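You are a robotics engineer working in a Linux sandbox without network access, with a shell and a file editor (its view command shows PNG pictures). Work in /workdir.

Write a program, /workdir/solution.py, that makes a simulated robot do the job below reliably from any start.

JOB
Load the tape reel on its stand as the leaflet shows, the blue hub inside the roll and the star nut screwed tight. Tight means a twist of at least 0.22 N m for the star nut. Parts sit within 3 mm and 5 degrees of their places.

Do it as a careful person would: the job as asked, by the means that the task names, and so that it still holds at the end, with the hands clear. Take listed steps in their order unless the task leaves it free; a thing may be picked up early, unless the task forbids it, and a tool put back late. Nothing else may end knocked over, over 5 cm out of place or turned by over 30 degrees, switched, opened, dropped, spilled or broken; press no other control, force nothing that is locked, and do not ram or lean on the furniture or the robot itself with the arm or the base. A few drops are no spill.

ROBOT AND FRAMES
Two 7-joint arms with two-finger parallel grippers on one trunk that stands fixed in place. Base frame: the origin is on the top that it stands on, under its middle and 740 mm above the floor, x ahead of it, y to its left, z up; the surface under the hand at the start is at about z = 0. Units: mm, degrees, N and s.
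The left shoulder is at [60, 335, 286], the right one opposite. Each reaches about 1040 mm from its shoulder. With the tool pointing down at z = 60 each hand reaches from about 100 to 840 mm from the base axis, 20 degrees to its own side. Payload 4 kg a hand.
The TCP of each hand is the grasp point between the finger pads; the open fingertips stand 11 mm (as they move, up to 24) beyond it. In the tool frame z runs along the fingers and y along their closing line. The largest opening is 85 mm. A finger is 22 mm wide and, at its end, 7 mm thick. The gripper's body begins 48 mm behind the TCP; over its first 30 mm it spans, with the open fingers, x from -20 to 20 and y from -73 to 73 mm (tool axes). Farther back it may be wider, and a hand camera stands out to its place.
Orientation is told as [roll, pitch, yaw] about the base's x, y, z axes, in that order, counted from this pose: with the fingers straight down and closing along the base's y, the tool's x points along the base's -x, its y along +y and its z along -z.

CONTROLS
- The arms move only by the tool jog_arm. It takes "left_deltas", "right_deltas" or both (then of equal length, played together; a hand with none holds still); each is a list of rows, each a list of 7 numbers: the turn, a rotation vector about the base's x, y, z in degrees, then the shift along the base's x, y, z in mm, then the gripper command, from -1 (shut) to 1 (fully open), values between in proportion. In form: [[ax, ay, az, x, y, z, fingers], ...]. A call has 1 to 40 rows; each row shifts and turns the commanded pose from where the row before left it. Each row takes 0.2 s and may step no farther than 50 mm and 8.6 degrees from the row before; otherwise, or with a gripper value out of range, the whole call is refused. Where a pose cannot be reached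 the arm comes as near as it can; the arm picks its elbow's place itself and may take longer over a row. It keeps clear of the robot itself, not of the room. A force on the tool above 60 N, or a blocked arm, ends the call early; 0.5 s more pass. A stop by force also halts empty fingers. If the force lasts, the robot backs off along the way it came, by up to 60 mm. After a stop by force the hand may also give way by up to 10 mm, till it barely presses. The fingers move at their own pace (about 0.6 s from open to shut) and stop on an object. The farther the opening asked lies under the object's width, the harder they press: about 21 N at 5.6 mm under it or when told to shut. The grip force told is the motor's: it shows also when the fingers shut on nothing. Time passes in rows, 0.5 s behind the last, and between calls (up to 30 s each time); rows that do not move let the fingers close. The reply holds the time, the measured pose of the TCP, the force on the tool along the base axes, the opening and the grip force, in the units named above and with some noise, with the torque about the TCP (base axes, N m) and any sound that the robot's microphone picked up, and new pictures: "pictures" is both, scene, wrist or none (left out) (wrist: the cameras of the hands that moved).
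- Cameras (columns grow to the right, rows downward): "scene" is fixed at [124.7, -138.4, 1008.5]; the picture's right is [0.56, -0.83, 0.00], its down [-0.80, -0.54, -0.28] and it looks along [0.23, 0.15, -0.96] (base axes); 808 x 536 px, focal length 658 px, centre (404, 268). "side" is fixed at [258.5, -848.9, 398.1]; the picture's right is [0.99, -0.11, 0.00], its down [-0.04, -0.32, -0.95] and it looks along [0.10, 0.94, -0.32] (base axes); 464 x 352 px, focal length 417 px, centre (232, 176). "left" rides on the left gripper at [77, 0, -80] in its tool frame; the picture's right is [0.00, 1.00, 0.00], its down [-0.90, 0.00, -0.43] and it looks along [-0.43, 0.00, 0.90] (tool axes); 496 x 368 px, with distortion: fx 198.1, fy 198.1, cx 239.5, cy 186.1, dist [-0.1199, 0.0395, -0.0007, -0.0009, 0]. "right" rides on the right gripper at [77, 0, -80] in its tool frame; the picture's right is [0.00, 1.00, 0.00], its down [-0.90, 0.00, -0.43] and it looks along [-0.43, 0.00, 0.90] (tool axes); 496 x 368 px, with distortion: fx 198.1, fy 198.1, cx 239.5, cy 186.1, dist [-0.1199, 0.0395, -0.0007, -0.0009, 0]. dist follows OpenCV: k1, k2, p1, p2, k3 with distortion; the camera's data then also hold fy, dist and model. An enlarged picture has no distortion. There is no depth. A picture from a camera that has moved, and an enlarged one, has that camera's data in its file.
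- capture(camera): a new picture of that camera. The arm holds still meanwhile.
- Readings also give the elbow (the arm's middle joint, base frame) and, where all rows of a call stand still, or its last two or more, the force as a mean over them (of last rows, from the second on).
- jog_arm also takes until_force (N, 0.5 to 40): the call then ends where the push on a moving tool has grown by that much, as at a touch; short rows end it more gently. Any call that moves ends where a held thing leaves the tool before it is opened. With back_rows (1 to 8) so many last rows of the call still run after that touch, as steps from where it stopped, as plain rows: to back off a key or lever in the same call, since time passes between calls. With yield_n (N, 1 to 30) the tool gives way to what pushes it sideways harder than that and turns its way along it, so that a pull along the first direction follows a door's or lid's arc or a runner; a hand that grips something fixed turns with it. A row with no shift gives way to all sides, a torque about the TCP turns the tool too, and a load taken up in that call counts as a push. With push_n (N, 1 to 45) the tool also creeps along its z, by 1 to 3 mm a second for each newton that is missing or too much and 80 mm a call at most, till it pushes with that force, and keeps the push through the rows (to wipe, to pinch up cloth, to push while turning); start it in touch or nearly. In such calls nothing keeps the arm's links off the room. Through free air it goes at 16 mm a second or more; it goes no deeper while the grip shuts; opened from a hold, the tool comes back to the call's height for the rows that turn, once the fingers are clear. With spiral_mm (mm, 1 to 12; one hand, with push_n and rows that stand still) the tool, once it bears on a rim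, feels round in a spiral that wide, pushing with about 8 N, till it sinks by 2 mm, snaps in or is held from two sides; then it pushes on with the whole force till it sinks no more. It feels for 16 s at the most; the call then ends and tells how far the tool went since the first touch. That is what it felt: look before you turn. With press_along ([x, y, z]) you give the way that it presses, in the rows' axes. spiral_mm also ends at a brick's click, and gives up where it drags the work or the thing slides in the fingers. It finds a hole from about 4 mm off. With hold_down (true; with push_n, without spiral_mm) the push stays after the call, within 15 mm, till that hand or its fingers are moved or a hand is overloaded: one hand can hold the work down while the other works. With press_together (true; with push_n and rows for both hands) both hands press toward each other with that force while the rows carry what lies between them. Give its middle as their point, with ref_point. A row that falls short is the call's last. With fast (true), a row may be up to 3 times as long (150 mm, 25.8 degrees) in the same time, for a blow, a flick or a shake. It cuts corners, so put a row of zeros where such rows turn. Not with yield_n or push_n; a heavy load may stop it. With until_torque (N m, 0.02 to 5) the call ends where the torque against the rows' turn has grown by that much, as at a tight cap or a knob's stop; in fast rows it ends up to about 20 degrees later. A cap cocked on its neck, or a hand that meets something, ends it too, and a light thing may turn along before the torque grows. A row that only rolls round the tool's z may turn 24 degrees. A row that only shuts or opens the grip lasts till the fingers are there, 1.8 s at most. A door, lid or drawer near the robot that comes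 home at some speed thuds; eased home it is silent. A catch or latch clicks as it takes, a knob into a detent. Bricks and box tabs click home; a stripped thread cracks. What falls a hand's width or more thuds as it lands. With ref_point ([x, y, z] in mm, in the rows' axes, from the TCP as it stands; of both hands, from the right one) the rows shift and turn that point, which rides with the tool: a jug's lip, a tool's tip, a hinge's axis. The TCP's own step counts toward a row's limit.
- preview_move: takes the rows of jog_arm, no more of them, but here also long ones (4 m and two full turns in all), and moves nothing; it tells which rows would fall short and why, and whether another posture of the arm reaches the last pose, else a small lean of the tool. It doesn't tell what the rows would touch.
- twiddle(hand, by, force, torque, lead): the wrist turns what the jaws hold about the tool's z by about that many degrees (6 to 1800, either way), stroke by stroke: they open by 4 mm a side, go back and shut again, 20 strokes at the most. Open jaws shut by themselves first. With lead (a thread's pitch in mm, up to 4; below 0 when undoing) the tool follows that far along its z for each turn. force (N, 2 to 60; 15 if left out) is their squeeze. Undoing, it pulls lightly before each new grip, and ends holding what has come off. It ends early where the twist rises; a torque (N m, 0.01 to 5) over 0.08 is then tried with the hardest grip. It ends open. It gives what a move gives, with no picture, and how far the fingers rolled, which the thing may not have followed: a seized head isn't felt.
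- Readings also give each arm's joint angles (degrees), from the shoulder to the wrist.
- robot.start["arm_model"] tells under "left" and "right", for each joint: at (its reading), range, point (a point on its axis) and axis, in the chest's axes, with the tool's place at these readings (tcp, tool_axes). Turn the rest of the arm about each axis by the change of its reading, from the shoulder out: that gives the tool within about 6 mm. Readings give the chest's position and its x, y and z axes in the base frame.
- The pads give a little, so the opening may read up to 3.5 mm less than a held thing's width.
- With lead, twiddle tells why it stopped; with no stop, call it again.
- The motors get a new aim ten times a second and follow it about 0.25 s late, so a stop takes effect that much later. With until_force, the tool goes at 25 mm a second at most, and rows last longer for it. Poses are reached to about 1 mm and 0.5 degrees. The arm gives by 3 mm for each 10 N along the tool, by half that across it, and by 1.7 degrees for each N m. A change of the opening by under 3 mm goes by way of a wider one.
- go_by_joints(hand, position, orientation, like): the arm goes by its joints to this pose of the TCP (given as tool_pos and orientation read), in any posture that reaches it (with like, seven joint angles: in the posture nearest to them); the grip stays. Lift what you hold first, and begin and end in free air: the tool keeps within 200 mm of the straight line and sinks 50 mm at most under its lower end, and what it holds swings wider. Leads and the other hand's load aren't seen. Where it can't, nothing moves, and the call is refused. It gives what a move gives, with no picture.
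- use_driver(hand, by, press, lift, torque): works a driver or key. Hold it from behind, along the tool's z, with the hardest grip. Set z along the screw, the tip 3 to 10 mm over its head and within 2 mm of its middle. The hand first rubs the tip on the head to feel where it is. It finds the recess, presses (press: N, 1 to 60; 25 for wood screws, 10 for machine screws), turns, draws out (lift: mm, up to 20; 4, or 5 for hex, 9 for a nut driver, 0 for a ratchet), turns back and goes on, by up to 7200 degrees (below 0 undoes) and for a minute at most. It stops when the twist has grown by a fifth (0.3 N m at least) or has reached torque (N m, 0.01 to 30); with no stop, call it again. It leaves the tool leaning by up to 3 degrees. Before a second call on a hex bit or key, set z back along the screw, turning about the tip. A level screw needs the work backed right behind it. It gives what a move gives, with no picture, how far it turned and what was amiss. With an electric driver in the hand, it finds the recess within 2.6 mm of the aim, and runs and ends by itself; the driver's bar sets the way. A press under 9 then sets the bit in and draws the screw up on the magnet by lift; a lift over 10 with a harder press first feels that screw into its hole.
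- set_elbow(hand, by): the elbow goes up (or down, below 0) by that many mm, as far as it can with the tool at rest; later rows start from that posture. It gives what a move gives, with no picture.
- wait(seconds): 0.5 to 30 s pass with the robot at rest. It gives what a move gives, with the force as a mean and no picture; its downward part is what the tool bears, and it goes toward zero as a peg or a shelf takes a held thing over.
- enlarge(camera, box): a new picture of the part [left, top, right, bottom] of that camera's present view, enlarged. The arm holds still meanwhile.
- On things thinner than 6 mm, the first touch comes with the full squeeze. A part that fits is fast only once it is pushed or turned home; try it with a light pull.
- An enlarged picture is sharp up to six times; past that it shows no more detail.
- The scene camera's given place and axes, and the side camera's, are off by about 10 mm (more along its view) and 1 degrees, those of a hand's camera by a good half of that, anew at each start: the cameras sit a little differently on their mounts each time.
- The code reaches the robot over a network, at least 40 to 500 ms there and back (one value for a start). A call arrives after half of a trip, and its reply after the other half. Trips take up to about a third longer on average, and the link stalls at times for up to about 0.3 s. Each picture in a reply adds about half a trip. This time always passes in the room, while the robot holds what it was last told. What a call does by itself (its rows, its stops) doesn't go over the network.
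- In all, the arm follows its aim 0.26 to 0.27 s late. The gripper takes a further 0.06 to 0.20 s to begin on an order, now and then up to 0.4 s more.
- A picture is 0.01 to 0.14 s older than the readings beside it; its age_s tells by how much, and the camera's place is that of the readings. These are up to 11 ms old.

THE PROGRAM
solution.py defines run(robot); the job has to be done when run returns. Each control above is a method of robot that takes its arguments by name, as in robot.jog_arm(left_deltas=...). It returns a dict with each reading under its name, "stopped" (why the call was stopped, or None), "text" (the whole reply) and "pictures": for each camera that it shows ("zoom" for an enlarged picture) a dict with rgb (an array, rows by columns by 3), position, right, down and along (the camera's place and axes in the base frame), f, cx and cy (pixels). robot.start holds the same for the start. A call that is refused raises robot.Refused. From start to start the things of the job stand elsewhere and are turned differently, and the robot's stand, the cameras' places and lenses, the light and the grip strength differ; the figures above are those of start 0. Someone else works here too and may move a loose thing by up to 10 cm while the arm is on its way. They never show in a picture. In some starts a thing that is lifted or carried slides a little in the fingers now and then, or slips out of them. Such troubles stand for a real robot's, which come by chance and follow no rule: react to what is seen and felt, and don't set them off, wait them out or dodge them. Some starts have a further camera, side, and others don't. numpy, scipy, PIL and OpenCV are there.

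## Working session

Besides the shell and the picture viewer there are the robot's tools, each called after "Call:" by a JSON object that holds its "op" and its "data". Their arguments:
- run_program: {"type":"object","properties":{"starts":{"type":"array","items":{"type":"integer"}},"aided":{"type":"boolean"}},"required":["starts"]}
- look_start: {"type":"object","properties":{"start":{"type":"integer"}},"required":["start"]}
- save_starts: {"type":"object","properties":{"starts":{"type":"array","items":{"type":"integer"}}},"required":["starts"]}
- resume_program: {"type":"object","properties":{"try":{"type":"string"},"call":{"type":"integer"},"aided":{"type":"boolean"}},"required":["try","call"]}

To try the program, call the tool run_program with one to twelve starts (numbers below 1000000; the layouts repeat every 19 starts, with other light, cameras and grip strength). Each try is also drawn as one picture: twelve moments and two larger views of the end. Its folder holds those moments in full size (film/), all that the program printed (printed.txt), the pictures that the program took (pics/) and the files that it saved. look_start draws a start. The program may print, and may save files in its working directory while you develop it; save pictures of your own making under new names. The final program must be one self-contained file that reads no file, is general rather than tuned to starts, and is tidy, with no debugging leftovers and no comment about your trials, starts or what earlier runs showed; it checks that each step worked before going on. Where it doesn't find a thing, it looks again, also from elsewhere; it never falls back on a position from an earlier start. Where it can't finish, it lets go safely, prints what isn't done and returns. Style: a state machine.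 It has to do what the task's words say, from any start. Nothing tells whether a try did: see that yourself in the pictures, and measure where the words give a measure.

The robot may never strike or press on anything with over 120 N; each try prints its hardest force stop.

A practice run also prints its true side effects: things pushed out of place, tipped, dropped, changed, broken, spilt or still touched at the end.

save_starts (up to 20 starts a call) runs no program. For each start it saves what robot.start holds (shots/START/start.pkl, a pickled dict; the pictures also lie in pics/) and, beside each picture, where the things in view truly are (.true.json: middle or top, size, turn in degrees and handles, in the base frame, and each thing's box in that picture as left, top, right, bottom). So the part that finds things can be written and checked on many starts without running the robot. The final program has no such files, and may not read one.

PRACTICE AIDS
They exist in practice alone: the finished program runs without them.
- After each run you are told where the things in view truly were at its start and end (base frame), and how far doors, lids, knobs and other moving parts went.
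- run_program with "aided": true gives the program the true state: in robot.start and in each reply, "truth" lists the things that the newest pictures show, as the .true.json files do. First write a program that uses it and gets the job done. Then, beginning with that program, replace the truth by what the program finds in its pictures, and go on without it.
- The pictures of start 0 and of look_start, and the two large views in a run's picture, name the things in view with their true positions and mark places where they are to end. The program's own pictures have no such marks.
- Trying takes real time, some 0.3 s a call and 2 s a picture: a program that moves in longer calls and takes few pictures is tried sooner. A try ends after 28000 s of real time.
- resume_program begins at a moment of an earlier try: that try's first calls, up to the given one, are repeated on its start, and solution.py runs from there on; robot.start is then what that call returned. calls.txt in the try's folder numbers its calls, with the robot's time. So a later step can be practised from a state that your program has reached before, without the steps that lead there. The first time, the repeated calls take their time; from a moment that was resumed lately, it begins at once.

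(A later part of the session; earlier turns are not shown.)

```bash
cd /workdir; cat w/p3.py
```

```text
# ---------------------------------------------------------------------- the job

CARRY_OVER = SPINDLE_TOP + 9                    # height of a part's underside over the stand
SEAT_TOLERANCE = 3.5
PROBES = np.array([(0, 0), (0, 0), (2, 0), (-2, 0), (0, 1.5), (0, -1.5)])    # along the hand's x and y


class State(Enum):
    SURVEY = auto()
    FIND = auto()
    GRASP = auto()
    SET_DOWN = auto()
    CARRY = auto()
    THREAD = auto()
    SEAT = auto()
    SCREW = auto()
    VERIFY = auto()
    RECOVER = auto()
    FINISH = auto()
    DONE = auto()


class Job:
    """The state machine: each state is a method that returns the next state."""

    TROUBLES_PER_PART = 5

    def __init__(self, robot):
        self.robot = robot
        self.arms = [Arm(robot, "left"), Arm(robot, "right")]
        self.arm = None                 # the arm at work; the other one is parked
        self.table = Table()
        self.pose = None                # of the present part, where it lies
        self.hold = None                # of the present part in the hand's frame, while it is held
        self.troubles = 0

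    @property
    def part(self):
        return ORDER[len(self.table.loaded)]

    def run(self):
        state = State.SURVEY
        while state is not State.DONE:
            log("==", state.name, ORDER[min(len(self.table.loaded), 6)].name)  # dev
            try:
                state = getattr(self, state.name.lower())()
            except (Trouble, self.robot.Refused) as trouble:
                print(f"{state.name.lower()}: {trouble}")
                self.troubles += 1
                if state is State.FINISH:
                    state = State.DONE
                else:
                    state = State.RECOVER if self.troubles <= self.TROUBLES_PER_PART else State.FINISH
        missing = [part.name for part in ORDER if part not in self.table.loaded]
        print("Not done: " + ", ".join(missing) if missing else "The reel is loaded and the star nut is tight.")

    # ---- arms

    def parking(self, arm):
        y = 0.0 if self.table.stand is None else self.table.stand[1]
        return np.array([255, arm.sign * max(320, arm.sign * y + 265), PARK_Z])

    def park(self, arm):
        place = self.parking(arm)
        if norm(arm.position - place) > 10:
            if arm is self.arm:
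                self.over_stand(TRAVEL_Z)
            arm.to_height(PARK_Z)
            arm.swing_to(place, arm.heading(place) + 180)
        if arm is self.arm:
            self.arm = None

    def use(self, arm):
        if arm is not self.arm:
            if self.arm:
                self.park(self.arm)
            self.arm = arm
            self.over_stand(TRAVEL_Z)

    def over_stand(self, z, yaw=None):
        """Bring the empty hand upright over the stand."""
        arm, stand = self.arm, self.table.stand
        if arm.aim[2] < LOOK_Z - 5:
            arm.to_height(LOOK_Z)
        if arm.aim[2] < z and apart(arm.aim, stand) > 60:
            arm.move(at(stand, arm.aim[2]), arm.easy_yaw(stand), 0.0)
        arm.move(at(stand, z), arm.easy_yaw(stand) if yaw is None else yaw, 0.0)
        arm.raise_elbow()

    def plan(self, pose, arms):
        """The arm, yaw and lean with which the hand best gets at the present part."""
        part, choices = self.part, []
        points = hand_points(self.approach_opening())
        for arm in arms:
            other = self.arms[arm is self.arms[0]]
            middle = arm.heading(pose) + 180
            first = middle - 120 + ((pose[5] - middle) % 60 if part is NUT else 0)
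            for yaw in np.arange(first, middle + 121, 60 if part is NUT else 5):
                lean = arm.least_lean(pose, yaw)
                if lean is not None:
                    hand = self.grip_place(pose, yaw, lean) + points @ hand_axes(yaw, lean).T
                    cost = (self.table.crowding(hand, part) + 0.6 * abs(lean) + abs(yaw - middle) / 40
                            + 3 * (arm is not self.arm) + 100 * (apart(pose, self.parking(other)) < 260))
                    choices.append((cost, arm, yaw, float(lean)))
        if not choices:
            raise Trouble(f"the {part.name} is out of reach")
        log("plan", [x.side if isinstance(x, Arm) else round(float(x), 1) for x in min(choices, key=lambda c: c[0])])  # dev
        return min(choices, key=lambda choice: choice[0])[1:]

    def approach_opening(self):
        return self.part.width + (-17 if self.part is ROLL else 17)

    def grip_place(self, pose, yaw, lean):
        """The TCP for gripping the present part; leaning fingers meet it near their lower corner."""
        axes, tips = hand_axes(yaw, lean), fingertips(self.part.width)
        along = 0.0 if self.part is ROLL else np.clip(lean / 25, -1, 1) * 8
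        corner = axes @ (11 * np.sign(lean), 0, -tips)
        return at(pose[:2] - (axes @ (along, 0, -tips))[:2], pose[2] + self.part.tip - corner[2])

    # ---- the held part

    def held_place(self):
        return self.arm.position + self.arm.axes @ self.hold[:3]

    def tcp_for(self, xy, z, yaw=None):
        """The TCP that puts the held part, level, at a place."""
        return at(xy, z) - hand_axes(self.arm.yaw if yaw is None else yaw, -self.hold[4]) @ self.hold[:3]

    def bring(self, xy, z, yaw=None, **options):
        touched = self.arm.move(self.tcp_for(xy, z, yaw), yaw, -self.hold[4], **options)
        if not self.fingers_hold():
            raise Trouble(f"the {self.part.name} is no longer between the fingers")
        return touched

    def fingers_hold(self):
        return abs(self.arm.gap - self.part.width) < 6.5

    def look_at_held(self):
        return self.arm.look_closely(self.held_place() + (0, 0, self.part.height / 2), self.part.radius + 16)

    def measure_hold(self):
        """See whether the part still lies in the fingers as it did, and if not, how it lies now."""
        part, view = self.part, self.look_at_held().from_hand()
        steady, steady_share = fit_outline(view, part, self.hold, (2, 1, 0, 0, 0, 0), (1.5, 1.2))
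        changes = (np.arange(-14, 15, 2), 0, np.arange(-12, 7, 3), 0, np.arange(-30, 31, 6), 0)
        slid, share = match_outline(view, part, self.hold, changes, (8, 1, 6, 1, 15, 5 * (part in (NUT, WHITE))))
        log("hold steady", steady - self.hold, round(steady_share, 2), "slid", slid - self.hold, round(share, 2), truth(part), self.held_place())  # dev
        keep("hold", part, view, slid, True)  # dev
        if share < 0.6:
            raise Trouble(f"the {part.name} isn't seen in the fingers")
        self.hold = steady if steady_share > share - 0.12 else slid

    def carry_low(self, xy):
        """Take the held part to a place, no higher than the things on the way ask for."""
        here, stand = self.held_place(), self.table.stand
        short = self.table.stack_radius() + self.part.radius + 8 - apart(here, stand)
        if short > 0 and here[2] < 8:
            self.bring(here, here[2] + 4)
            here = at(here[:2] + short * unit(azimuth(here[:2] - stand[:2])), here[2] + 4)
            self.bring(here, here[2], step=5, feel=5)
        if apart(here, xy) > 20:
            z = max(self.table.height_over(self.part, here, xy), here[2])
            self.bring(here, z)
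            self.bring(xy, z)

    def lower_to(self, xy, z, feel=3.0):
        """Lower the held part, at last slowly, till it bears on something: its height then, or None."""
        touched = self.held_place()[2] > z + 6 and self.bring(xy, z + 4, step=4, feel=feel + 1.5)
        return self.held_place()[2] if touched or self.bring(xy, z - 5, step=0.8, feel=feel) else None

    def let_go(self):
        self.arm.grip(self.approach_opening())
        self.hold = None
        if self.arm.to_height(self.arm.aim[2] + 25, step=5, feel=8):
            raise Trouble("the fingers caught on something")
        self.arm.to_height(max(LOOK_Z, self.arm.aim[2]))
        self.arm.grip(OPEN)

    # ---- states

    def survey(self):
        """Find the stand, set both hand cameras right by its screws, and chart the table."""
        def best_stand(views):
            stands = [stand for view in views if (stand := find_stand(view, (450, 50), 330)) is not None]
            return max(stands, key=lambda stand: stand[3], default=None)

        table = self.table
        if table.stand is None:
            table.stand = best_stand([View(self.robot.start["pictures"]["scene"])])
        overview = self.overview(corrected=False)
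        seen = best_stand([overview])
        if table.stand is None:
            table.stand = seen if seen is not None else best_stand(arm.look() for arm in self.arms)
        if table.stand is None:
            raise Trouble("the stand isn't seen")
        for arm in self.arms[::-1]:
            if arm.spindle is None:
                self.use(arm)
                self.calibrate_camera()
        self.scene_shift = np.zeros(3) if seen is None else at(table.stand[:2] - seen[:2], 0)
        overview.position = overview.position + self.scene_shift
        table.chart(overview)
        table.note(overview, table.stand, 520, [self.parking(arm) for arm in self.arms])
        log("places", {p.name[:6]: x.round() for p, x in table.places.items()})  # dev
        keep_chart(table)  # dev
        return State.FIND

    def overview(self, corrected=True):
        for arm in sorted(self.arms, key=lambda arm: arm is not self.arm):
            self.park(arm)
        view = View(self.robot.capture(camera="scene")["pictures"]["scene"])
        if corrected:
            view.position = view.position + self.scene_shift
        return view

    def calibrate_camera(self):
        arm, stand = self.arm, self.table.stand
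        middle = stand[2] + 90 * round((arm.heading(stand) + 180 - stand[2]) / 90)
        sightings, biases = [], []
        for z, swing in ((250, -90), (LOOK_Z, -90), (75, -90), (75, 0), (75, 90)):
            if sightings or z >= LOOK_Z:
                arm.move(at(stand, z), middle + swing, 0.0)
                view = arm.look_closely(at(stand, SOCKET_Z), 85 if sightings else 125)
                seen = find_stand(view, stand, 60, stand[2] + np.arange(-6, 7, 3))
                if seen is not None:
                    stand = stand if sightings else seen
                    sightings.append((view, find_sockets(view, seen)))
                    biases.append(view.tcp - arm.position)
        arm.move(at(stand, LOOK_Z + 30), middle + 45)
        if sum(len(sockets) for _, sockets in sightings) >= 14:
            mount, fitted, misfit = calibrate(sightings, stand)
            log("calibrated", arm.side, mount, fitted, round(misfit, 2), np.mean(biases, 0), np.std(biases, 0))  # dev
            KEPT.append(dict(tag="calib", part="", n=0, views=[v.picture for v, _ in sightings], stand=fitted, mount=mount))  # dev
            if misfit < 0.4:
                bias = np.mean(biases, 0)
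                arm.mount, arm.spindle, self.table.stand = mount, fitted[:2], fitted
                arm.bias, arm.aim, arm.position = arm.bias + bias, arm.aim + bias, arm.position + bias
                return
        raise Trouble(f"the {arm.side} camera doesn't make out the stand's screws")

    def lookouts(self):
        """Pictures of the whole table: from over the stand, from the fixed camera, from the other hand."""
        first = self.arm or self.arms[0]
        for arm in (first, self.arms[first is self.arms[0]]):
            for swing in (0, -100, 100):
                self.use(arm)
                self.over_stand(TRAVEL_Z, arm.heading(self.table.stand) + 180 + swing)
                yield arm.look(), [self.parking(self.arms[arm is self.arms[0]])]
            if arm is first:
                yield self.overview(), [self.parking(each) for each in self.arms]

    def leads(self):
        """Places where the present part may lie, the likeliest first."""
        table, part = self.table, self.part
        if part in table.places:
            yield table.places[part]
            table.places.pop(part, None)
        for view, hands in self.lookouts():
            for score, xy in list(table.sightings(view, part, table.stand, 520, hands))[:2]:
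                log("lead", score, xy)  # dev
                if score > 0.9:
                    yield xy

    def find(self):
        """Look for the present part until a close picture shows it."""
        part, table = self.part, self.table
        for lead in self.leads():
            for _ in range(2):
                arm, yaw, lean = self.plan(np.r_[lead[:2], np.zeros(4)], self.arms)
                self.use(arm)
                arm.move(at(lead, LOOK_Z), yaw, lean)
                view = arm.look()
                table.note(view, lead, 190)
                places = [xy for _, xy in table.sightings(view, part, lead, 150)] or [lead]
                if apart(places[0], lead) < 35:
                    break
                lead = places[0]
            for place in places[:2]:
                view = arm.look_closely(at(place, part.height / 2), 1.15 * part.radius + 14)
                self.pose, share = locate(view, part, place)
                log("found", self.pose, round(share, 2), truth(part))  # dev
                keep("find", part, view, self.pose)  # dev
                if share > 0.75:
                    table.places[part] = self.pose[:2]
                    return State.GRASP
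        self.troubles += 5
        raise Trouble(f"the {part.name} isn't seen anywhere")

    def grasp(self):
        """Come down on the part, looking once more on the way, and grip it."""
        part = self.part
        arm, yaw, lean = self.plan(self.pose, [self.arm])
        arm.opening = self.approach_opening()
        place = self.grip_place(self.pose, yaw, lean)
        arm.move(at(place, LOOK_Z), yaw, lean)
        arm.raise_elbow()
        arm.to_height(min(LOOK_Z, place[2] + 75))
        if arm.move(place + (0, 0, part.height - part.tip + 14), step=5, feel=5):
            raise Trouble(f"the hand met something over the {part.name}")
        view = arm.look_closely(self.pose[:3] + (0, 0, part.height / 2), part.radius + 14)
        pose, share = locate(view, part, self.pose, self.pose[2])
        log("low", pose, round(share, 2), truth(part))  # dev
        keep("low", part, view, pose)  # dev
        if share < 0.7 or (part is NUT and abs((pose[5] - self.pose[5] + 30) % 60 - 30) > 8):
            raise Trouble(f"the {part.name} is no longer where it was")
        place = self.grip_place(pose, yaw, lean)
        arm.move(at(place, arm.aim[2]))
        if arm.move(place + (0, 0, 3), step=4, feel=4) or arm.settle(place, 0.8, 0.8, step=1.5, feel=4):
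            if arm.position[2] > place[2] + 1:
                raise Trouble(f"the fingers met something at the {part.name}")
        arm.grip(part.width if part is ROLL else SHUT)
        if not self.fingers_hold():
            raise Trouble(f"the fingers didn't get the {part.name}")

        def in_hand(pose):
            return np.r_[(pose[:3] - arm.position) @ arm.axes, 0, -lean, pose[5] - yaw]

        self.hold = in_hand(pose)
        view = self.look_at_held()
        pose, share = locate(view, part, pose, pose[2])
        if share < 0.6:
            self.hold = None
            raise Trouble(f"the {part.name} doesn't lie right in the fingers")
        self.hold = in_hand(pose)
        log("grip", self.hold, round(share, 2), arm.gap)  # dev
        keep("grip", part, view, pose)  # dev
        return State.SET_DOWN if abs(lean) > (0 if part is NUT else 12) else State.CARRY

    def set_down(self):
        """Put the held part on a free spot where an upright hand can grip it."""
        part, arm, table = self.part, self.arm, self.table
        other = self.arms[arm is self.arms[0]]
        spots = table.free_spots(part, self.held_place())
        radius = apart(spots, arm.shoulder)
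        spots = spots[(radius > WRIST_RANGE[0] + 20) & (radius < WRIST_RANGE[1] - 20)
                      & arm.reaches(spots, arm.yaw, -self.hold[4]) & (apart(spots, self.parking(other)) > 270)]
        if not len(spots):
            raise Trouble(f"there is no free spot for the {part.name}")
        log("spot", spots[0])  # dev
        self.carry_low(spots[0])
        height = self.lower_to(spots[0], 0)
        log("set down at", height)  # dev
        if height is not None and height > 8:
            table.bare[apart(table.GRID, spots[0]) < part.radius + 15] = False
            raise Trouble(f"the {part.name} met something on its way down")
        table.places[part] = spots[0]
        self.let_go()
        return State.FIND

    def carry(self):
        """Take the part beside the stand, lift it and bring it over the spindle."""
        part, arm, here = self.part, self.arm, self.held_place()
        distance = min(apart(here, arm.spindle), norm(PLATE_HALF) + part.radius + 10)
        if apart(here, arm.spindle) > 10:
            self.carry_low(arm.spindle + distance * unit(azimuth(here[:2] - arm.spindle)))
        self.bring(self.held_place(), CARRY_OVER)
        yaw = arm.heading(arm.spindle) + 240 if part is NUT else arm.easy_yaw(arm.spindle, 90)
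        self.bring(arm.spindle, CARRY_OVER, yaw)
        return State.THREAD

    def thread(self):
        """Get the part onto what guides it, by sight and by feel."""
        part, arm = self.part, self.arm
        for probe in PROBES:
            self.measure_hold()
            if part is NUT and (abs(self.hold[4]) > 4 or norm(self.hold[:2]) > 2.5):
                raise Trouble("the star nut has slid in the fingers")
            xy = arm.spindle + arm.axes[:2, :2] @ probe
            if self.held_place()[2] > part.entry + 12:
                if apart(self.held_place(), xy) > 3:
                    self.bring(xy, CARRY_OVER)
                self.bring(xy, part.entry + 8, step=5, feel=4)
            self.bring(xy, part.entry + 4, step=3, feel=4)
            if apart(self.held_place(), xy) > 0.7:
                arm.settle(self.tcp_for(xy, part.entry + 4), 0.7, 2.0)
            log("at entry", self.held_place() - at(arm.spindle, part.entry))  # dev
            touched = self.bring(xy, part.entry - 6, step=0.8, feel=3)
            if part is NUT and touched:
                return State.SCREW
            if touched and self.held_place()[2] > part.entry - 2.5:
                log("mouth", self.held_place() - at(arm.spindle, part.entry))  # dev
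                arm.circle_down(self.tcp_for(xy, self.held_place()[2]), 1.3, 4.5, feel=7)
                log("circled", arm.stopped, self.held_place() - at(arm.spindle, part.entry), arm.force)  # dev
                touched = self.bring(self.held_place(), part.entry - 6, step=0.8, feel=4)
            if not touched or self.held_place()[2] < part.entry - 2.5:
                return State.SEAT
            arm.to_height(arm.aim[2] + 5, step=2)
        raise Trouble(f"the {part.name} doesn't go onto the spindle")

    def seat(self):
        """Slide the part down, giving way to the spindle, and let go once it bears at the right height."""
        part, arm = self.part, self.arm
        xy = (arm.spindle + self.held_place()[:2]) / 2
        for feel in (3.5, 4, 5, 6, 8, 10):
            height = self.held_place()[2] if arm.stopped and self.held_place()[2] < part.seat + 1 else self.lower_to(xy, part.seat, feel)
            log("bears at", height, self.held_place()[:2] - arm.spindle, arm.force, arm.torque)  # dev
            if height is None:
                raise Trouble(f"the {part.name} met nothing at its seat")
            if abs(height - part.seat) < SEAT_TOLERANCE:
                self.let_go()
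                return State.VERIFY
            if norm(arm.force[:2]) > 1.5:
                xy = self.held_place()[:2] + 0.15 * arm.force[:2]
            else:
                arm.circle_down(self.tcp_for(xy, height + 1), 1.0, 4.5, feel=feel + 3)
                xy = self.held_place()[:2]
        raise Trouble(f"the {part.name} doesn't go down to its seat")

    def screw(self):
        """Run the nut down, stroke by stroke in the middle of the wrist's range, and try its twist."""
        arm = self.arm
        self.hold, turned = None, 0.0
        while turned < 2600:
            start = arm.yaw
            reply = arm.read(self.robot.twiddle(hand=arm.side, by=120, lead=THREAD_PITCH, torque=TIGHT, force=15), trust=1.0)
            turned += reply["fingers rolled"]
            log("twiddle", reply["stopped"], arm.position, start, arm.yaw, arm.gap, reply["fingers rolled"], reply["strokes"], arm.elbow, truth(NUT))  # dev
            if arm.stopped:
                break
            arm.opening = self.approach_opening() + 4
            arm.move(at(arm.spindle, arm.aim[2]), start)
            arm.raise_elbow()
        arm.grip(SHUT)
        arm.jog([[0, 0, -0.5, 0, 0, 0]] * 30, trust=1.0, until_torque=TIGHT - 0.05)
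        log("twist", turned, arm.torque, arm.stopped, arm.gap, arm.yaw)  # dev
        tight = bool(arm.stopped) and self.fingers_hold()
        self.let_go()
        if not tight:
            raise Trouble("the star nut isn't tight")
        return State.VERIFY

    def verify(self):
        """See that the part sits level, in the middle and at its height."""
        part, arm = self.part, self.arm
        self.over_stand(part.seat + 115, arm.yaw)
        view = arm.look_closely(at(arm.spindle, part.seat + part.height / 2), part.radius + 14)
        view.spindle = arm.spindle
        pose, share = locate(view, part, arm.spindle, part.seat)
        log("verify", pose - np.r_[arm.spindle, part.seat, 0, 0, 0], round(share, 2), truth(part), "free", fit_outline(view, part, pose, (5, 5, 2, 2, 2, 0))[0] - np.r_[arm.spindle, part.seat, 0, 0, 0])  # dev
        keep("verify", part, view, pose)  # dev
        if share < 0.55:
            raise Trouble(f"the {part.name} isn't seen on the stand")
        if apart(pose, arm.spindle) > 1.8:
            raise Trouble(f"the {part.name} isn't on its seat")
        self.table.loaded.append(part)
        self.table.places.pop(part, None)
        self.troubles = 0
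        return State.FINISH if part is NUT else State.FIND

    def recover(self):
        """After a trouble: set down what is still held, else free the hand; then start on the part anew."""
        if any(arm.spindle is None for arm in self.arms):
            return State.SURVEY
        if self.arm is None:
            return State.FIND
        if self.hold is not None and self.fingers_hold():
            here = self.held_place()
            if apart(here, self.arm.spindle) < 20:
                self.arm.to_height(self.arm.aim[2] + CARRY_OVER - here[2], step=4, feel=15)
            return State.SET_DOWN
        if self.hold is None:
            self.let_go()
            return State.FIND
        place = self.table.places[self.part] = self.held_place()[:2]
        log("LOST at", self.held_place(), self.arm.gap)  # dev
        self.let_go()
        log("LOST truth", self.arm.look() and truth(self.part))  # dev
        return State.VERIFY if apart(place, self.arm.spindle) < 10 else State.FIND

    def finish(self):
        """Leave nothing in the hands, and take them clear."""
        if self.arm:
            if self.hold is not None:
                self.lower_to(self.held_place(), 0)
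                self.let_go()
            self.park(self.arm)
        return State.DONE


def run(robot):
    robot = Spy(robot)  # dev
    Job(robot).run()
    dump()  # dev
```

```bash
cd /workdir; cut -c1-230 runs/016_start8/printed.txt
```

```text
[0 0s] == SURVEY cork ring
[17 54s] calibrated right [ 3.56 -5.6  -3.32  0.12 -0.54 -0.27] [332.07  90.53  89.42] 0.13 [0.1  0.72 0.22] [0.14 0.14 0.1 ]
[18 56s] elbow [ 302.2 -223.   618.2]
[19 59s]    -> [ 193.4 -188.7  658.5]
[33 95s] calibrated left [ 4.13 -5.23  8.47 -0.36 -0.06  0.74] [332.19  90.68  89.38] 0.1 [0.23 0.8  0.43] [0.06 0.14 0.2 ]
[33 95s] places {'grey f': array([440., 427.]), 'white ': array([ 485., -278.]), 'tape r': array([215., 241.]), 'blue h': array([155.,  88.]), 'cork r': array([440.,  93.]), 'star n': array([370., 207.]), 'thrust': array([152.,  -
[33 95s] == FIND cork ring
[33 95s] plan [0.5, 'left', 167.7, 0.0]
[36 100s] found [440.68  92.88   0.     0.     0.     0.  ] 0.98 [([440.0, 92.0, 5.0], 147.0, 0)]
[36 100s] == GRASP cork ring
[36 100s] plan [0.5, 'left', 162.8, 0.0]
[40 109s] low [440.68  92.88   0.     0.     0.     0.  ] 0.0 [([447.0, 11.0, 5.0], 139.0, 0)]
grasp: the cork ring is no longer where it was
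[40 109s] == RECOVER cork ring
[44 117s] == FIND cork ring
[44 117s] plan [0.5, 'left', 162.8, 0.0]
[46 119s] plan [0.0, 'left', 140.2, 0.0]
[49 123s] found [447.67  10.96   0.     0.     0.     0.  ] 0.99 [([447.0, 11.0, 5.0], 139.0, 0)]
[49 123s] == GRASP cork ring
[49 123s] plan [0.0, 'left', 140.3, 0.0]
[53 132s] low [447.75  11.48   0.     0.     0.     0.  ] 0.98 [([447.0, 11.0, 5.0], 139.0, 0)]
[59 141s] grip [   0.51    0.14  -24.53    0.     -0.   -140.28] 0.99 48.0
[59 141s] == CARRY cork ring
[63 150s] == THREAD cork ring
[64 150s] hold steady [ 0.55 -0.23  0.    0.    0.    0.  ] 0.96 slid [ 1.15 -0.27 -0.63 -0.29 -0.66  0.  ] 0.93 [([332.0, 90.0, 114.0], 139.0, 0)] [332.08  90.65 109.3 ]
[67 154s] at entry [0.57 0.43 3.7 ]
[68 158s] stop stopped in row 11 (left hand): touch [333.23  90.6  123.63] [-0.2  0.2 -0.1] [0.02 0.03 0.02] 48.0
[68 158s] mouth [ 0.32  0.52 -1.41]
[69 165s] circled None [ 0.42  0.09 -5.3 ] [-1.5  2.6  0.9]
[70 166s] == SEAT cork ring
[71 168s] stop stopped in row 4 (left hand): touch [333.03  89.9  111.83] [-0.8  0.1  0.6] [ 0.02  0.05 -0.01] 48.0
[71 168s] bears at 87.30300870105727 [-0.04 -0.04] [-0.8  0.1  0.6] [ 0.02  0.05 -0.01]
[74 182s] stop stopped in row 9 (left hand): touch [332.83  90.1   54.23] [-0.3  1.   0.4] [ 0.01  0.03 -0.03] 48.0
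[74 182s] bears at 29.694224011298896 [0.   0.11] [-0.3  1.   0.4] [ 0.01  0.03 -0.03]
[78 190s] == VERIFY cork ring
[80 191s] verify [ 0.46 -0.41  0.    0.    0.    0.  ] 0.89 [([332.0, 90.0, 35.0], 139.0, 0)] free [ 0.3  -0.25 -0.89 -0.43 -0.42  0.  ]
[80 191s] == FIND grey flange
[80 191s] plan [0.0, 'left', 193.8, 0.0]
[83 196s] found [446.18 424.39   0.     0.     0.     0.  ] 0.83 [([446.0, 424.0, 8.0], 107.0, 0)]
[83 196s] == GRASP grey flange
[83 196s] plan [0.0, 'left', 193.3, 0.0]
[87 205s] low [445.94 424.6    0.     0.     0.     0.  ] 0.9 [([446.0, 424.0, 8.0], 107.0, 0)]
[92 213s] grip [   0.58   -0.16  -28.82    0.     -0.   -193.31] 0.97 29.9
[92 213s] == CARRY grey flange
[96 224s] == THREAD grey flange
[97 224s] hold steady [-0.04  0.08  0.    0.    0.    0.  ] 0.76 slid [-0.31  0.12  0.42  0.13 -0.11  0.  ] 0.8 [([332.0, 89.0, 118.0], 110.0, 0)] [331.44  89.87 110.  ]
[98 226s] at entry [ 0.31 -0.28  4.1 ]
[99 230s] == SEAT grey flange
[101 236s] stop stopped in row 7 (left hand): touch [332.83  90.7   69.13] [0.3 0.1 0.8] [0.01 0.   0.02] 29.6
[101 236s] bears at 40.301137215571956 [0.13 0.03] [0.3 0.1 0.8] [0.01 0.   0.02]
[105 242s] == VERIFY grey flange
[107 244s] verify [ 0.64 -0.07  0.    0.    0.    0.  ] 0.93 [([332.0, 90.0, 48.0], 112.0, 0)] free [ 0.6  -0.07  0.01 -0.03 -0.31  0.  ]
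[107 244s] == FIND tape roll
[107 244s] plan [10.8, 'left', 149.3, -18.0]
[110 248s] found [216.45 242.39   0.     0.     0.     0.  ] 1.0 [([217.0, 242.0, 10.0], 35.0, 0)]
[110 248s] == GRASP tape roll
[110 248s] plan [10.8, 'left', 149.9, -18.0]
[114 256s] low [216.58 242.91   0.     0.     0.     0.  ] 0.98 [([217.0, 242.0, 10.0], 35.0, 0)]
[119 264s] grip [  -2.68   -0.04  -28.58    0.     18.   -149.92] 0.9 53.5
[119 264s] == SET_DOWN tape roll
[119 264s] spot [350. 310.]
[123 273s] stop stopped in row 8 (left hand): touch [355.63 306.6   28.23] [ 0.2 -0.1  0.5] [ 0.04  0.01 -0.01] 53.5
[123 273s] set down at 0.23231482553502403
[127 281s] == FIND tape roll
[127 281s] plan [0.0, 'left', 175.5, 0.0]
[130 284s] found [350.85 308.54   0.     0.     0.     0.  ] 0.98 [([350.0, 308.0, 10.0], 35.0, 0)]
[130 284s] == GRASP tape roll
[130 284s] plan [0.0, 'left', 175.2, 0.0]
[134 292s] low [350.47 308.99   0.     0.     0.     0.  ] 0.99 [([350.0, 308.0, 10.0], 35.0, 0)]
[139 300s] grip [   0.84    0.6   -25.13    0.     -0.   -175.19] 0.98 53.1
[139 300s] == CARRY tape roll
[143 309s] == THREAD tape roll
[144 309s] hold steady [-0.34 -0.55  0.    0.    0.    0.  ] 0.9 slid [-0.04 -0.57 -0.02  0.08 -0.68  0.  ] 1.0 [([332.0, 90.0, 119.0], 35.0, 0)] [331.34  90.48 108.6 ]
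[146 316s] at entry [0.29 0.02 3.7 ]
[147 320s] stop stopped in row 13 (left hand): touch [332.93  90.7   67.93] [-1.2  1.3  0.8] [ 0.02 -0.01  0.02] 53.1
[147 320s] == SEAT tape roll
[147 320s] bears at 42.8 [0.24 0.02] [-1.2  1.3  0.8] [ 0.02 -0.01  0.02]
[151 326s] == VERIFY tape roll
[153 328s] verify [ 0.65 -0.33  0.    0.    0.    0.  ] 0.99 [([333.0, 90.0, 53.0], 35.0, 0)] free [ 0.64 -0.32 -0.12  0.01 -0.14  0.  ]
[153 328s] == FIND blue hub
[153 328s] plan [1.2, 'left', 111.2, -2.0]
[156 332s] found [156.33  92.35   0.     0.     0.     0.  ] 0.94 [([156.0, 92.0, 17.0], -10.0, 0)]
[156 332s] == GRASP blue hub
[156 332s] plan [1.2, 'left', 111.8, -2.0]
[160 341s] low [156.56  92.2    0.     0.     0.     0.  ] 0.91 [([156.0, 92.0, 17.0], -10.0, 0)]
[165 349s] grip [  -1.21    0.07  -46.51    0.      2.   -111.82] 0.85 30.0
[165 349s] == CARRY blue hub
[169 358s] == THREAD blue hub
[170 358s] hold steady [ 0.39 -0.12  0.    0.    0.    0.  ] 0.88 slid [ 0.04 -0.04  0.28  0.12  0.29  0.  ] 0.88 [([332.0, 91.0, 127.0], -10.0, 0)] [332.21  91.56 109.7 ]
[172 363s] at entry [0.19 0.29 3.61]
[173 366s] == SEAT blue hub
[175 372s] stop stopped in row 8 (left hand): touch [332.73  89.8   89.43] [-0.6  0.7  0.2] [-0.02 -0.04 -0.02] 30.0
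[175 372s] bears at 42.91441145098436 [ 0.29 -0.11] [-0.6  0.7  0.2] [-0.02 -0.04 -0.02]
[179 379s] == VERIFY blue hub
[181 380s] verify [ 0.21 -0.49  0.    0.    0.    0.  ] 0.76 [([332.0, 90.0, 60.0], -10.0, 0)] free [ 0.89 -1.03  1.9   0.28 -0.43  0.  ]
[181 380s] == FIND white flange
[181 380s] plan [3.0, 'right', 187.3, 0.0]
[188 398s] found [ 477.37 -275.44    0.      0.      0.     39.73] 1.0 [([477.0, -276.0, 8.0], 40.0, 0)]
[188 398s] == GRASP white flange
[188 398s] plan [0.0, 'right', 187.9, 0.0]
[192 410s] low [ 477.35 -275.74    0.      0.      0.     39.72] 0.89 [([477.0, -276.0, 8.0], 40.0, 0)]
[197 421s] grip [  -0.09    0.    -28.02    0.     -0.   -147.96] 0.89 44.0
[197 421s] == CARRY white flange
[201 434s] == THREAD white flange
[202 434s] hold steady [0.2 0.1 0.  0.  0.  0. ] 0.7 slid [ 0.04  0.09  0.53 -0.02 -0.5   0.14] 0.88 [([332.0, 90.0, 118.0], 41.0, 0)] [331.6   90.72 109.9 ]
[204 441s] at entry [0.63 0.28 3.83]
[205 444s] == SEAT white flange
[207 448s] stop stopped in row 8 (right hand): touch [332.2   90.82  90.62] [-0.2  0.4  0.6] [-0.03  0.02 -0.01] 44.0
[207 448s] bears at 63.127942501467984 [0.33 0.28] [-0.2  0.4  0.6] [-0.03  0.02 -0.01]
[211 454s] == VERIFY white flange
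[213 456s] verify [ 0.48 -0.04  0.    0.    0.   39.97] 0.91 [([332.0, 90.0, 71.0], 41.0, 0)] free [ 0.39 -0.04 -0.21 -0.04  0.06 39.97]
[213 456s] == FIND thrust collar
[213 456s] plan [0.0, 'right', 254.8, 0.0]
[216 462s] found [153.05   0.47   0.     0.     0.     0.  ] 0.95 [([153.0, 0.0, 6.0], 147.0, 0)]
[216 462s] == GRASP thrust collar
[216 462s] plan [0.0, 'right', 254.4, 0.0]
[217 466s] elbow [ 173.7 -224.1  675.6]
[218 467s]    -> [ 155.  -217.7  678.2]
[221 472s] low [153.12   0.53   0.     0.     0.     0.  ] 0.9 [([153.0, 0.0, 6.0], 147.0, 0)]
[226 480s] grip [  -0.3    -0.11  -24.72    0.     -0.   -254.41] 0.9 42.9
[226 480s] == CARRY thrust collar
[230 490s] == THREAD thrust collar
[231 490s] hold steady [0.25 0.26 0.   0.   0.   0.  ] 0.7 slid [-0.86  0.39  1.36 -0.03  2.14  0.  ] 0.76 [([332.0, 90.0, 116.0], 147.0, 0)] [332.32  91.23 110.3 ]
[233 493s] at entry [-0.57  0.29  3.6 ]
[234 497s] == SEAT thrust collar
[236 501s] stop stopped in row 10 (right hand): touch [331.8   90.52 103.82] [ 0.6 -0.9  0.4] [0.02 0.03 0.  ] 42.9
[236 501s] bears at 79.09958424123302 [-0.11  0.01] [ 0.6 -0.9  0.4] [0.02 0.03 0.  ]
[240 508s] == VERIFY thrust collar
[241 509s] elbow [ 240.9 -180.9  633.8]
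[242 511s]    -> [ 219.6 -170.   640.9]
[243 511s] verify [-0.01 -0.05  0.    0.    0.    0.  ] 0.91 [([332.0, 90.0, 85.0], 148.0, 0)] free [ 0.14  0.32  0.52  0.98 -0.45  0.  ]
[243 511s] == FIND star nut
[243 511s] plan [5.0, 'left', 240.0, 0.0]
[250 527s] found [371.31 211.57   0.     0.     0.    17.61] 0.98 [([371.0, 211.0, 11.0], -102.0, 0)]
[250 527s] == GRASP star nut
[250 527s] plan [2.5, 'left', 257.6, 0.0]
[254 535s] low [371.11 211.59   0.     0.     0.    17.45] 0.98 [([371.0, 211.0, 11.0], -102.0, 0)]
[259 544s] grip [   0.82   -0.12  -30.23    0.     -0.   -241.42] 0.94 43.0
[259 544s] == CARRY star nut
[261 551s] == THREAD star nut
[262 551s] hold steady [ 0.2  -0.29  0.    0.    0.    0.  ] 0.74 slid [ 0.86  0.34 -0.12  1.96 -1.65  1.02] 0.9 [([332.0, 90.0, 120.0], -162.0, 2)] [331.91  91.49 109.29]
[263 553s] at entry [-0.5  -0.06  4.33]
[264 556s] stop stopped in row 7 (left hand): touch [332.53  90.9  131.33] [ 0.6 -0.7  0.7] [0.01 0.04 0.01] 43.0
[264 556s] == SCREW star nut
[265 564s] twiddle None [331.43  90.7  130.83] 198.5 78.4 63.9 120.0 2 [258.4 304.5 655.4] [([332.0, 90.0, 110.0], 78.0, 0)]
[267 578s] twiddle None [332.63  91.5  130.53] 198.5 78.20000000000002 64.3 120.0 2 [249.9 300.4 660.1] [([332.0, 90.0, 109.0], -42.0, 0)]
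[269 592s] twiddle None [333.13  90.9  130.43] 198.5 78.29999999999998 64.3 120.0 2 [235.1 284.3 667.7] [([332.0, 90.0, 108.0], -162.0, 0)]
[271 606s] twiddle None [332.63  92.1  129.93] 198.5 78.6 64.0 120.0 2 [239.  285.4 663.9] [([332.0, 90.0, 108.0], 78.0, 0)]
[273 619s] twiddle None [332.23  90.9  129.83] 198.5 78.5 64.3 120.0 2 [234.3 282.8 665.7] [([332.0, 90.0, 107.0], -42.0, 0)]
[275 633s] twiddle None [332.33  90.8  128.83] 198.5 78.6 64.3 120.0 2 [236.2 284.7 666.2] [([332.0, 90.0, 107.0], -162.0, 0)]
[277 647s] twiddle None [332.83  91.8  129.33] 198.5 78.5 63.8 120.0 2 [235.2 283.5 668.9] [([332.0, 90.0, 106.0], 78.0, 0)]
[279 661s] twiddle None [332.33  90.7  128.33] 198.5 78.6 64.4 120.0 2 [235.2 282.6 668.5] [([332.0, 90.0, 105.0], -42.0, 0)]
[281 675s] twiddle None [332.23  90.8  128.23] 198.5 78.5 64.4 120.0 2 [232.3 277.8 667.7] [([332.0, 90.0, 105.0], -162.0, 0)]
[283 689s] twiddle None [332.03  90.6  127.73] 198.5 78.6 64.1 120.0 2 [231.6 279.1 668. ] [([332.0, 90.0, 104.0], 78.0, 0)]
[285 703s] twiddle None [332.03  90.9  127.23] 198.5 78.5 64.3 120.0 2 [231.4 279.9 666.7] [([332.0, 90.0, 104.0], -41.0, 0)]
[287 717s] twiddle None [332.33  91.3  126.63] 198.5 78.6 64.3 120.0 2 [233.7 282.1 665.3] [([332.0, 90.0, 103.0], -161.0, 0)]
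[289 730s] twiddle None [332.23  91.   126.33] 198.5 78.30000000000001 63.9 120.0 2 [233.9 276.6 666.5] [([332.0, 90.0, 103.0], 79.0, 0)]
[291 744s] twiddle None [332.23  91.2  126.43] 198.5 78.6 64.1 120.0 2 [232.6 278.2 665.6] [([332.0, 90.0, 102.0], -41.0, 0)]
[293 758s] twiddle None [332.03  89.8  125.93] 198.5 78.3 64.1 120.0 2 [228.8 279.4 666.8] [([332.0, 90.0, 101.0], -161.0, 0)]
[295 777s] twiddle the twist at the wrist rose to the torque asked for [331.23  90.9  125.73] 198.5 178.6 64.1 17.0 2 [189.4 230.6 673. ] [([332.0, 90.0, 101.0], 177.0, 0)]
[297 781s] twist 1817.0 [-0.02  0.   -0.04] stopped in row 4 (left hand): the torque grew by the amount asked; the commanded pose is now the measured one 43.2 178.1
[301 787s] == VERIFY star nut
[303 788s] verify [ 0.24 -0.09  0.    0.    0.   -3.39] 0.88 [([332.0, 90.0, 101.0], 177.0, 0)] free [-0.3  -0.05 -0.58  0.04  1.03 -3.39]
[303 788s] == FINISH star nut
The reel is loaded and the star nut is tight.
```

```bash
cd /workdir; cut -c1-230 runs/016_start18/printed.txt; cat w/show.py; python w/show.py 016_start18 find
```

```text
[0 0s] == SURVEY cork ring
[17 47s] calibrated right [ 3.49  3.82  2.59  0.13 -0.    0.27] [539.75  17.39  -0.15] 0.1 [-0.22 -0.6   0.26] [0.1  0.18 0.04]
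[32 80s] calibrated left [ 0.05 -7.75  2.71  0.21  0.03  0.42] [539.45  17.27  -0.82] 0.11 [-0.27 -0.59  0.15] [0.14 0.19 0.18]
[32 80s] places {'grey f': array([887.,  26.]), 'white ': array([242.,  62.]), 'tape r': array([602., -94.]), 'blue h': array([695.,  26.]), 'cork r': array([569., 117.]), 'star n': array([477., 195.]), 'thrust': array([ 317., -10
[32 80s] == FIND cork ring
[32 80s] plan [2.3, 'left', 247.0, 0.0]
[35 84s] found [566.62 117.46   0.     0.     0.     0.  ] 0.98 [([567.0, 118.0, 5.0], 15.0, 0)]
[35 84s] == GRASP cork ring
[35 84s] plan [2.4, 'left', 247.0, 0.0]
[39 91s] low [566.86 117.47   0.     0.     0.     0.  ] 0.98 [([567.0, 118.0, 5.0], 15.0, 0)]
[44 97s] grip [  -0.37   -0.06  -24.25    0.     -0.   -246.95] 0.99 47.1
[44 97s] == CARRY cork ring
[46 101s] == THREAD cork ring
[47 101s] hold steady [0.02 0.14 0.   0.   0.   0.  ] 0.9 slid [ 0.45  0.11 -0.49 -0.25 -0.08  0.  ] 0.9 [([539.0, 17.0, 115.0], 5.0, 0)] [538.76  16.08 109.5 ]
[48 103s] at entry [-0.16  0.19  3.9 ]
[49 106s] == SEAT cork ring
[50 108s] stop stopped in row 4 (left hand): touch [539.83  17.21 111.95] [0.2 0.3 0. ] [-0.03  0.07 -0.03] 47.1
[50 108s] bears at 87.69931680891548 [0.58 0.18] [0.2 0.3 0. ] [-0.03  0.07 -0.03]
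[53 121s] stop stopped in row 10 (left hand): touch [539.13  16.81  54.45] [-0.4 -0.2  0.6] [-0.03  0.02 -0.02] 47.1
[53 121s] bears at 30.203226479726418 [ 0.07 -0.09] [-0.4 -0.2  0.6] [-0.03  0.02 -0.02]
[57 126s] == VERIFY cork ring
[59 127s] verify [ 0.21 -0.16  0.    0.    0.    0.  ] 0.95 [([540.0, 18.0, 35.0], 6.0, 0)] free [-0.02 -0.53 -0.97 -0.32  0.12  0.  ]
[59 127s] == FIND grey flange
[59 127s] plan [24.0, 'left', 159.7, 40.0]
[62 131s] found [887.4   32.29   0.     0.     0.     0.  ] 0.61 [([887.0, 31.0, 8.0], 118.0, 0)]
[65 139s] lead 0.8984547257423401 [233.45  68.27]
[67 144s] lead 0.7811005711555481 [242.45  83.27]
[67 144s] lead 0.750386655330658 [ 683.45 -333.73]
[69 151s] lead 1.2887849807739258 [887.45  23.27]
[69 151s] plan [24.0, 'left', 159.5, 40.0]
[72 156s] found [887.44  32.2    0.     0.     0.     0.  ] 0.67 [([887.0, 31.0, 8.0], 118.0, 0)]
[72 156s] lead 0.9179374575614929 [242.45  56.27]
[72 156s] plan [106.5, 'left', 123.4, 0.0]
[75 163s] found [244.01  63.5    0.     0.     0.     0.  ] 0.66 [([887.0, 31.0, 8.0], 118.0, 0)]
[80 176s] lead 1.298579454421997 [887.45  26.27]
[80 176s] plan [27.0, 'left', 159.7, 40.0]
[84 184s] found [887.31  32.06   0.     0.     0.     0.  ] 0.65 [([887.0, 31.0, 8.0], 118.0, 0)]
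[93 209s] lead 1.2777185440063477 [887.45  32.27]
[93 209s] plan [25.8, 'left', 160.0, 38.0]
[100 227s] found [887.24  32.11   0.     0.     0.     0.  ] 0.67 [([887.0, 31.0, 8.0], 118.0, 0)]
[106 250s] elbow [ 337.  -219.2  584.4]
[107 251s]    -> [ 308.6 -192.9  595.4]
find: the grey flange isn't seen anywhere
[108 251s] == FINISH grey flange
Not done: grey flange, tape roll, blue hub, white flange, thrust collar, star nut
import sys,pickle
exec(open('/workdir/w/p1.py').read())
from PIL import Image
PN={p.name:p for p in ORDER}
def tile(q,size=(496,368)):
    p=PN[q['part']]; v=View(q['pic'],q['mount'],q['gap'])
    v.spindle=q.get('spindle')
    if q['hand']: v=v.from_hand()
    im=cv2.resize(q['pic']['rgb'],None,fx=2,fy=2,interpolation=cv2.INTER_CUBIC)
    L,_=outline(p,q['pose'],v.position); P=placed(L,q['pose'])
    for x,s in zip(v.project(P),v.shows(P)): cv2.circle(im,tuple(int(round(a*16)) for a in (x+.5)*2-.5),28,(255,255,0) if s else (255,0,255),-1,cv2.LINE_AA,4)
    im=cv2.resize(im,size,interpolation=cv2.INTER_AREA)
    cv2.putText(im,'%s %d %s'%(q['tag'],q['n'],q['part']),(4,16),0,.55,(255,255,255),2); return im
def montage(ims,fn='/workdir/w/t.png',cols=4):
    ims=ims+[np.zeros_like(ims[0])]*(-len(ims)%cols)
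    Image.fromarray(np.vstack([np.hstack(ims[j:j+cols]) for j in range(0,len(ims),cols)])).save(fn)
if __name__=='__main__':
    K=pickle.load(open(f'/workdir/runs/{sys.argv[1]}/kept.pkl','rb'))
    sel=sys.argv[2:]
    K=[q for q in K if q['tag']!='calib' and (not sel or any(s==q['tag'] or s==str(q['n']) or s in q['part'] for s in sel))]
    montage([tile(q) for q in K[:20]])
```

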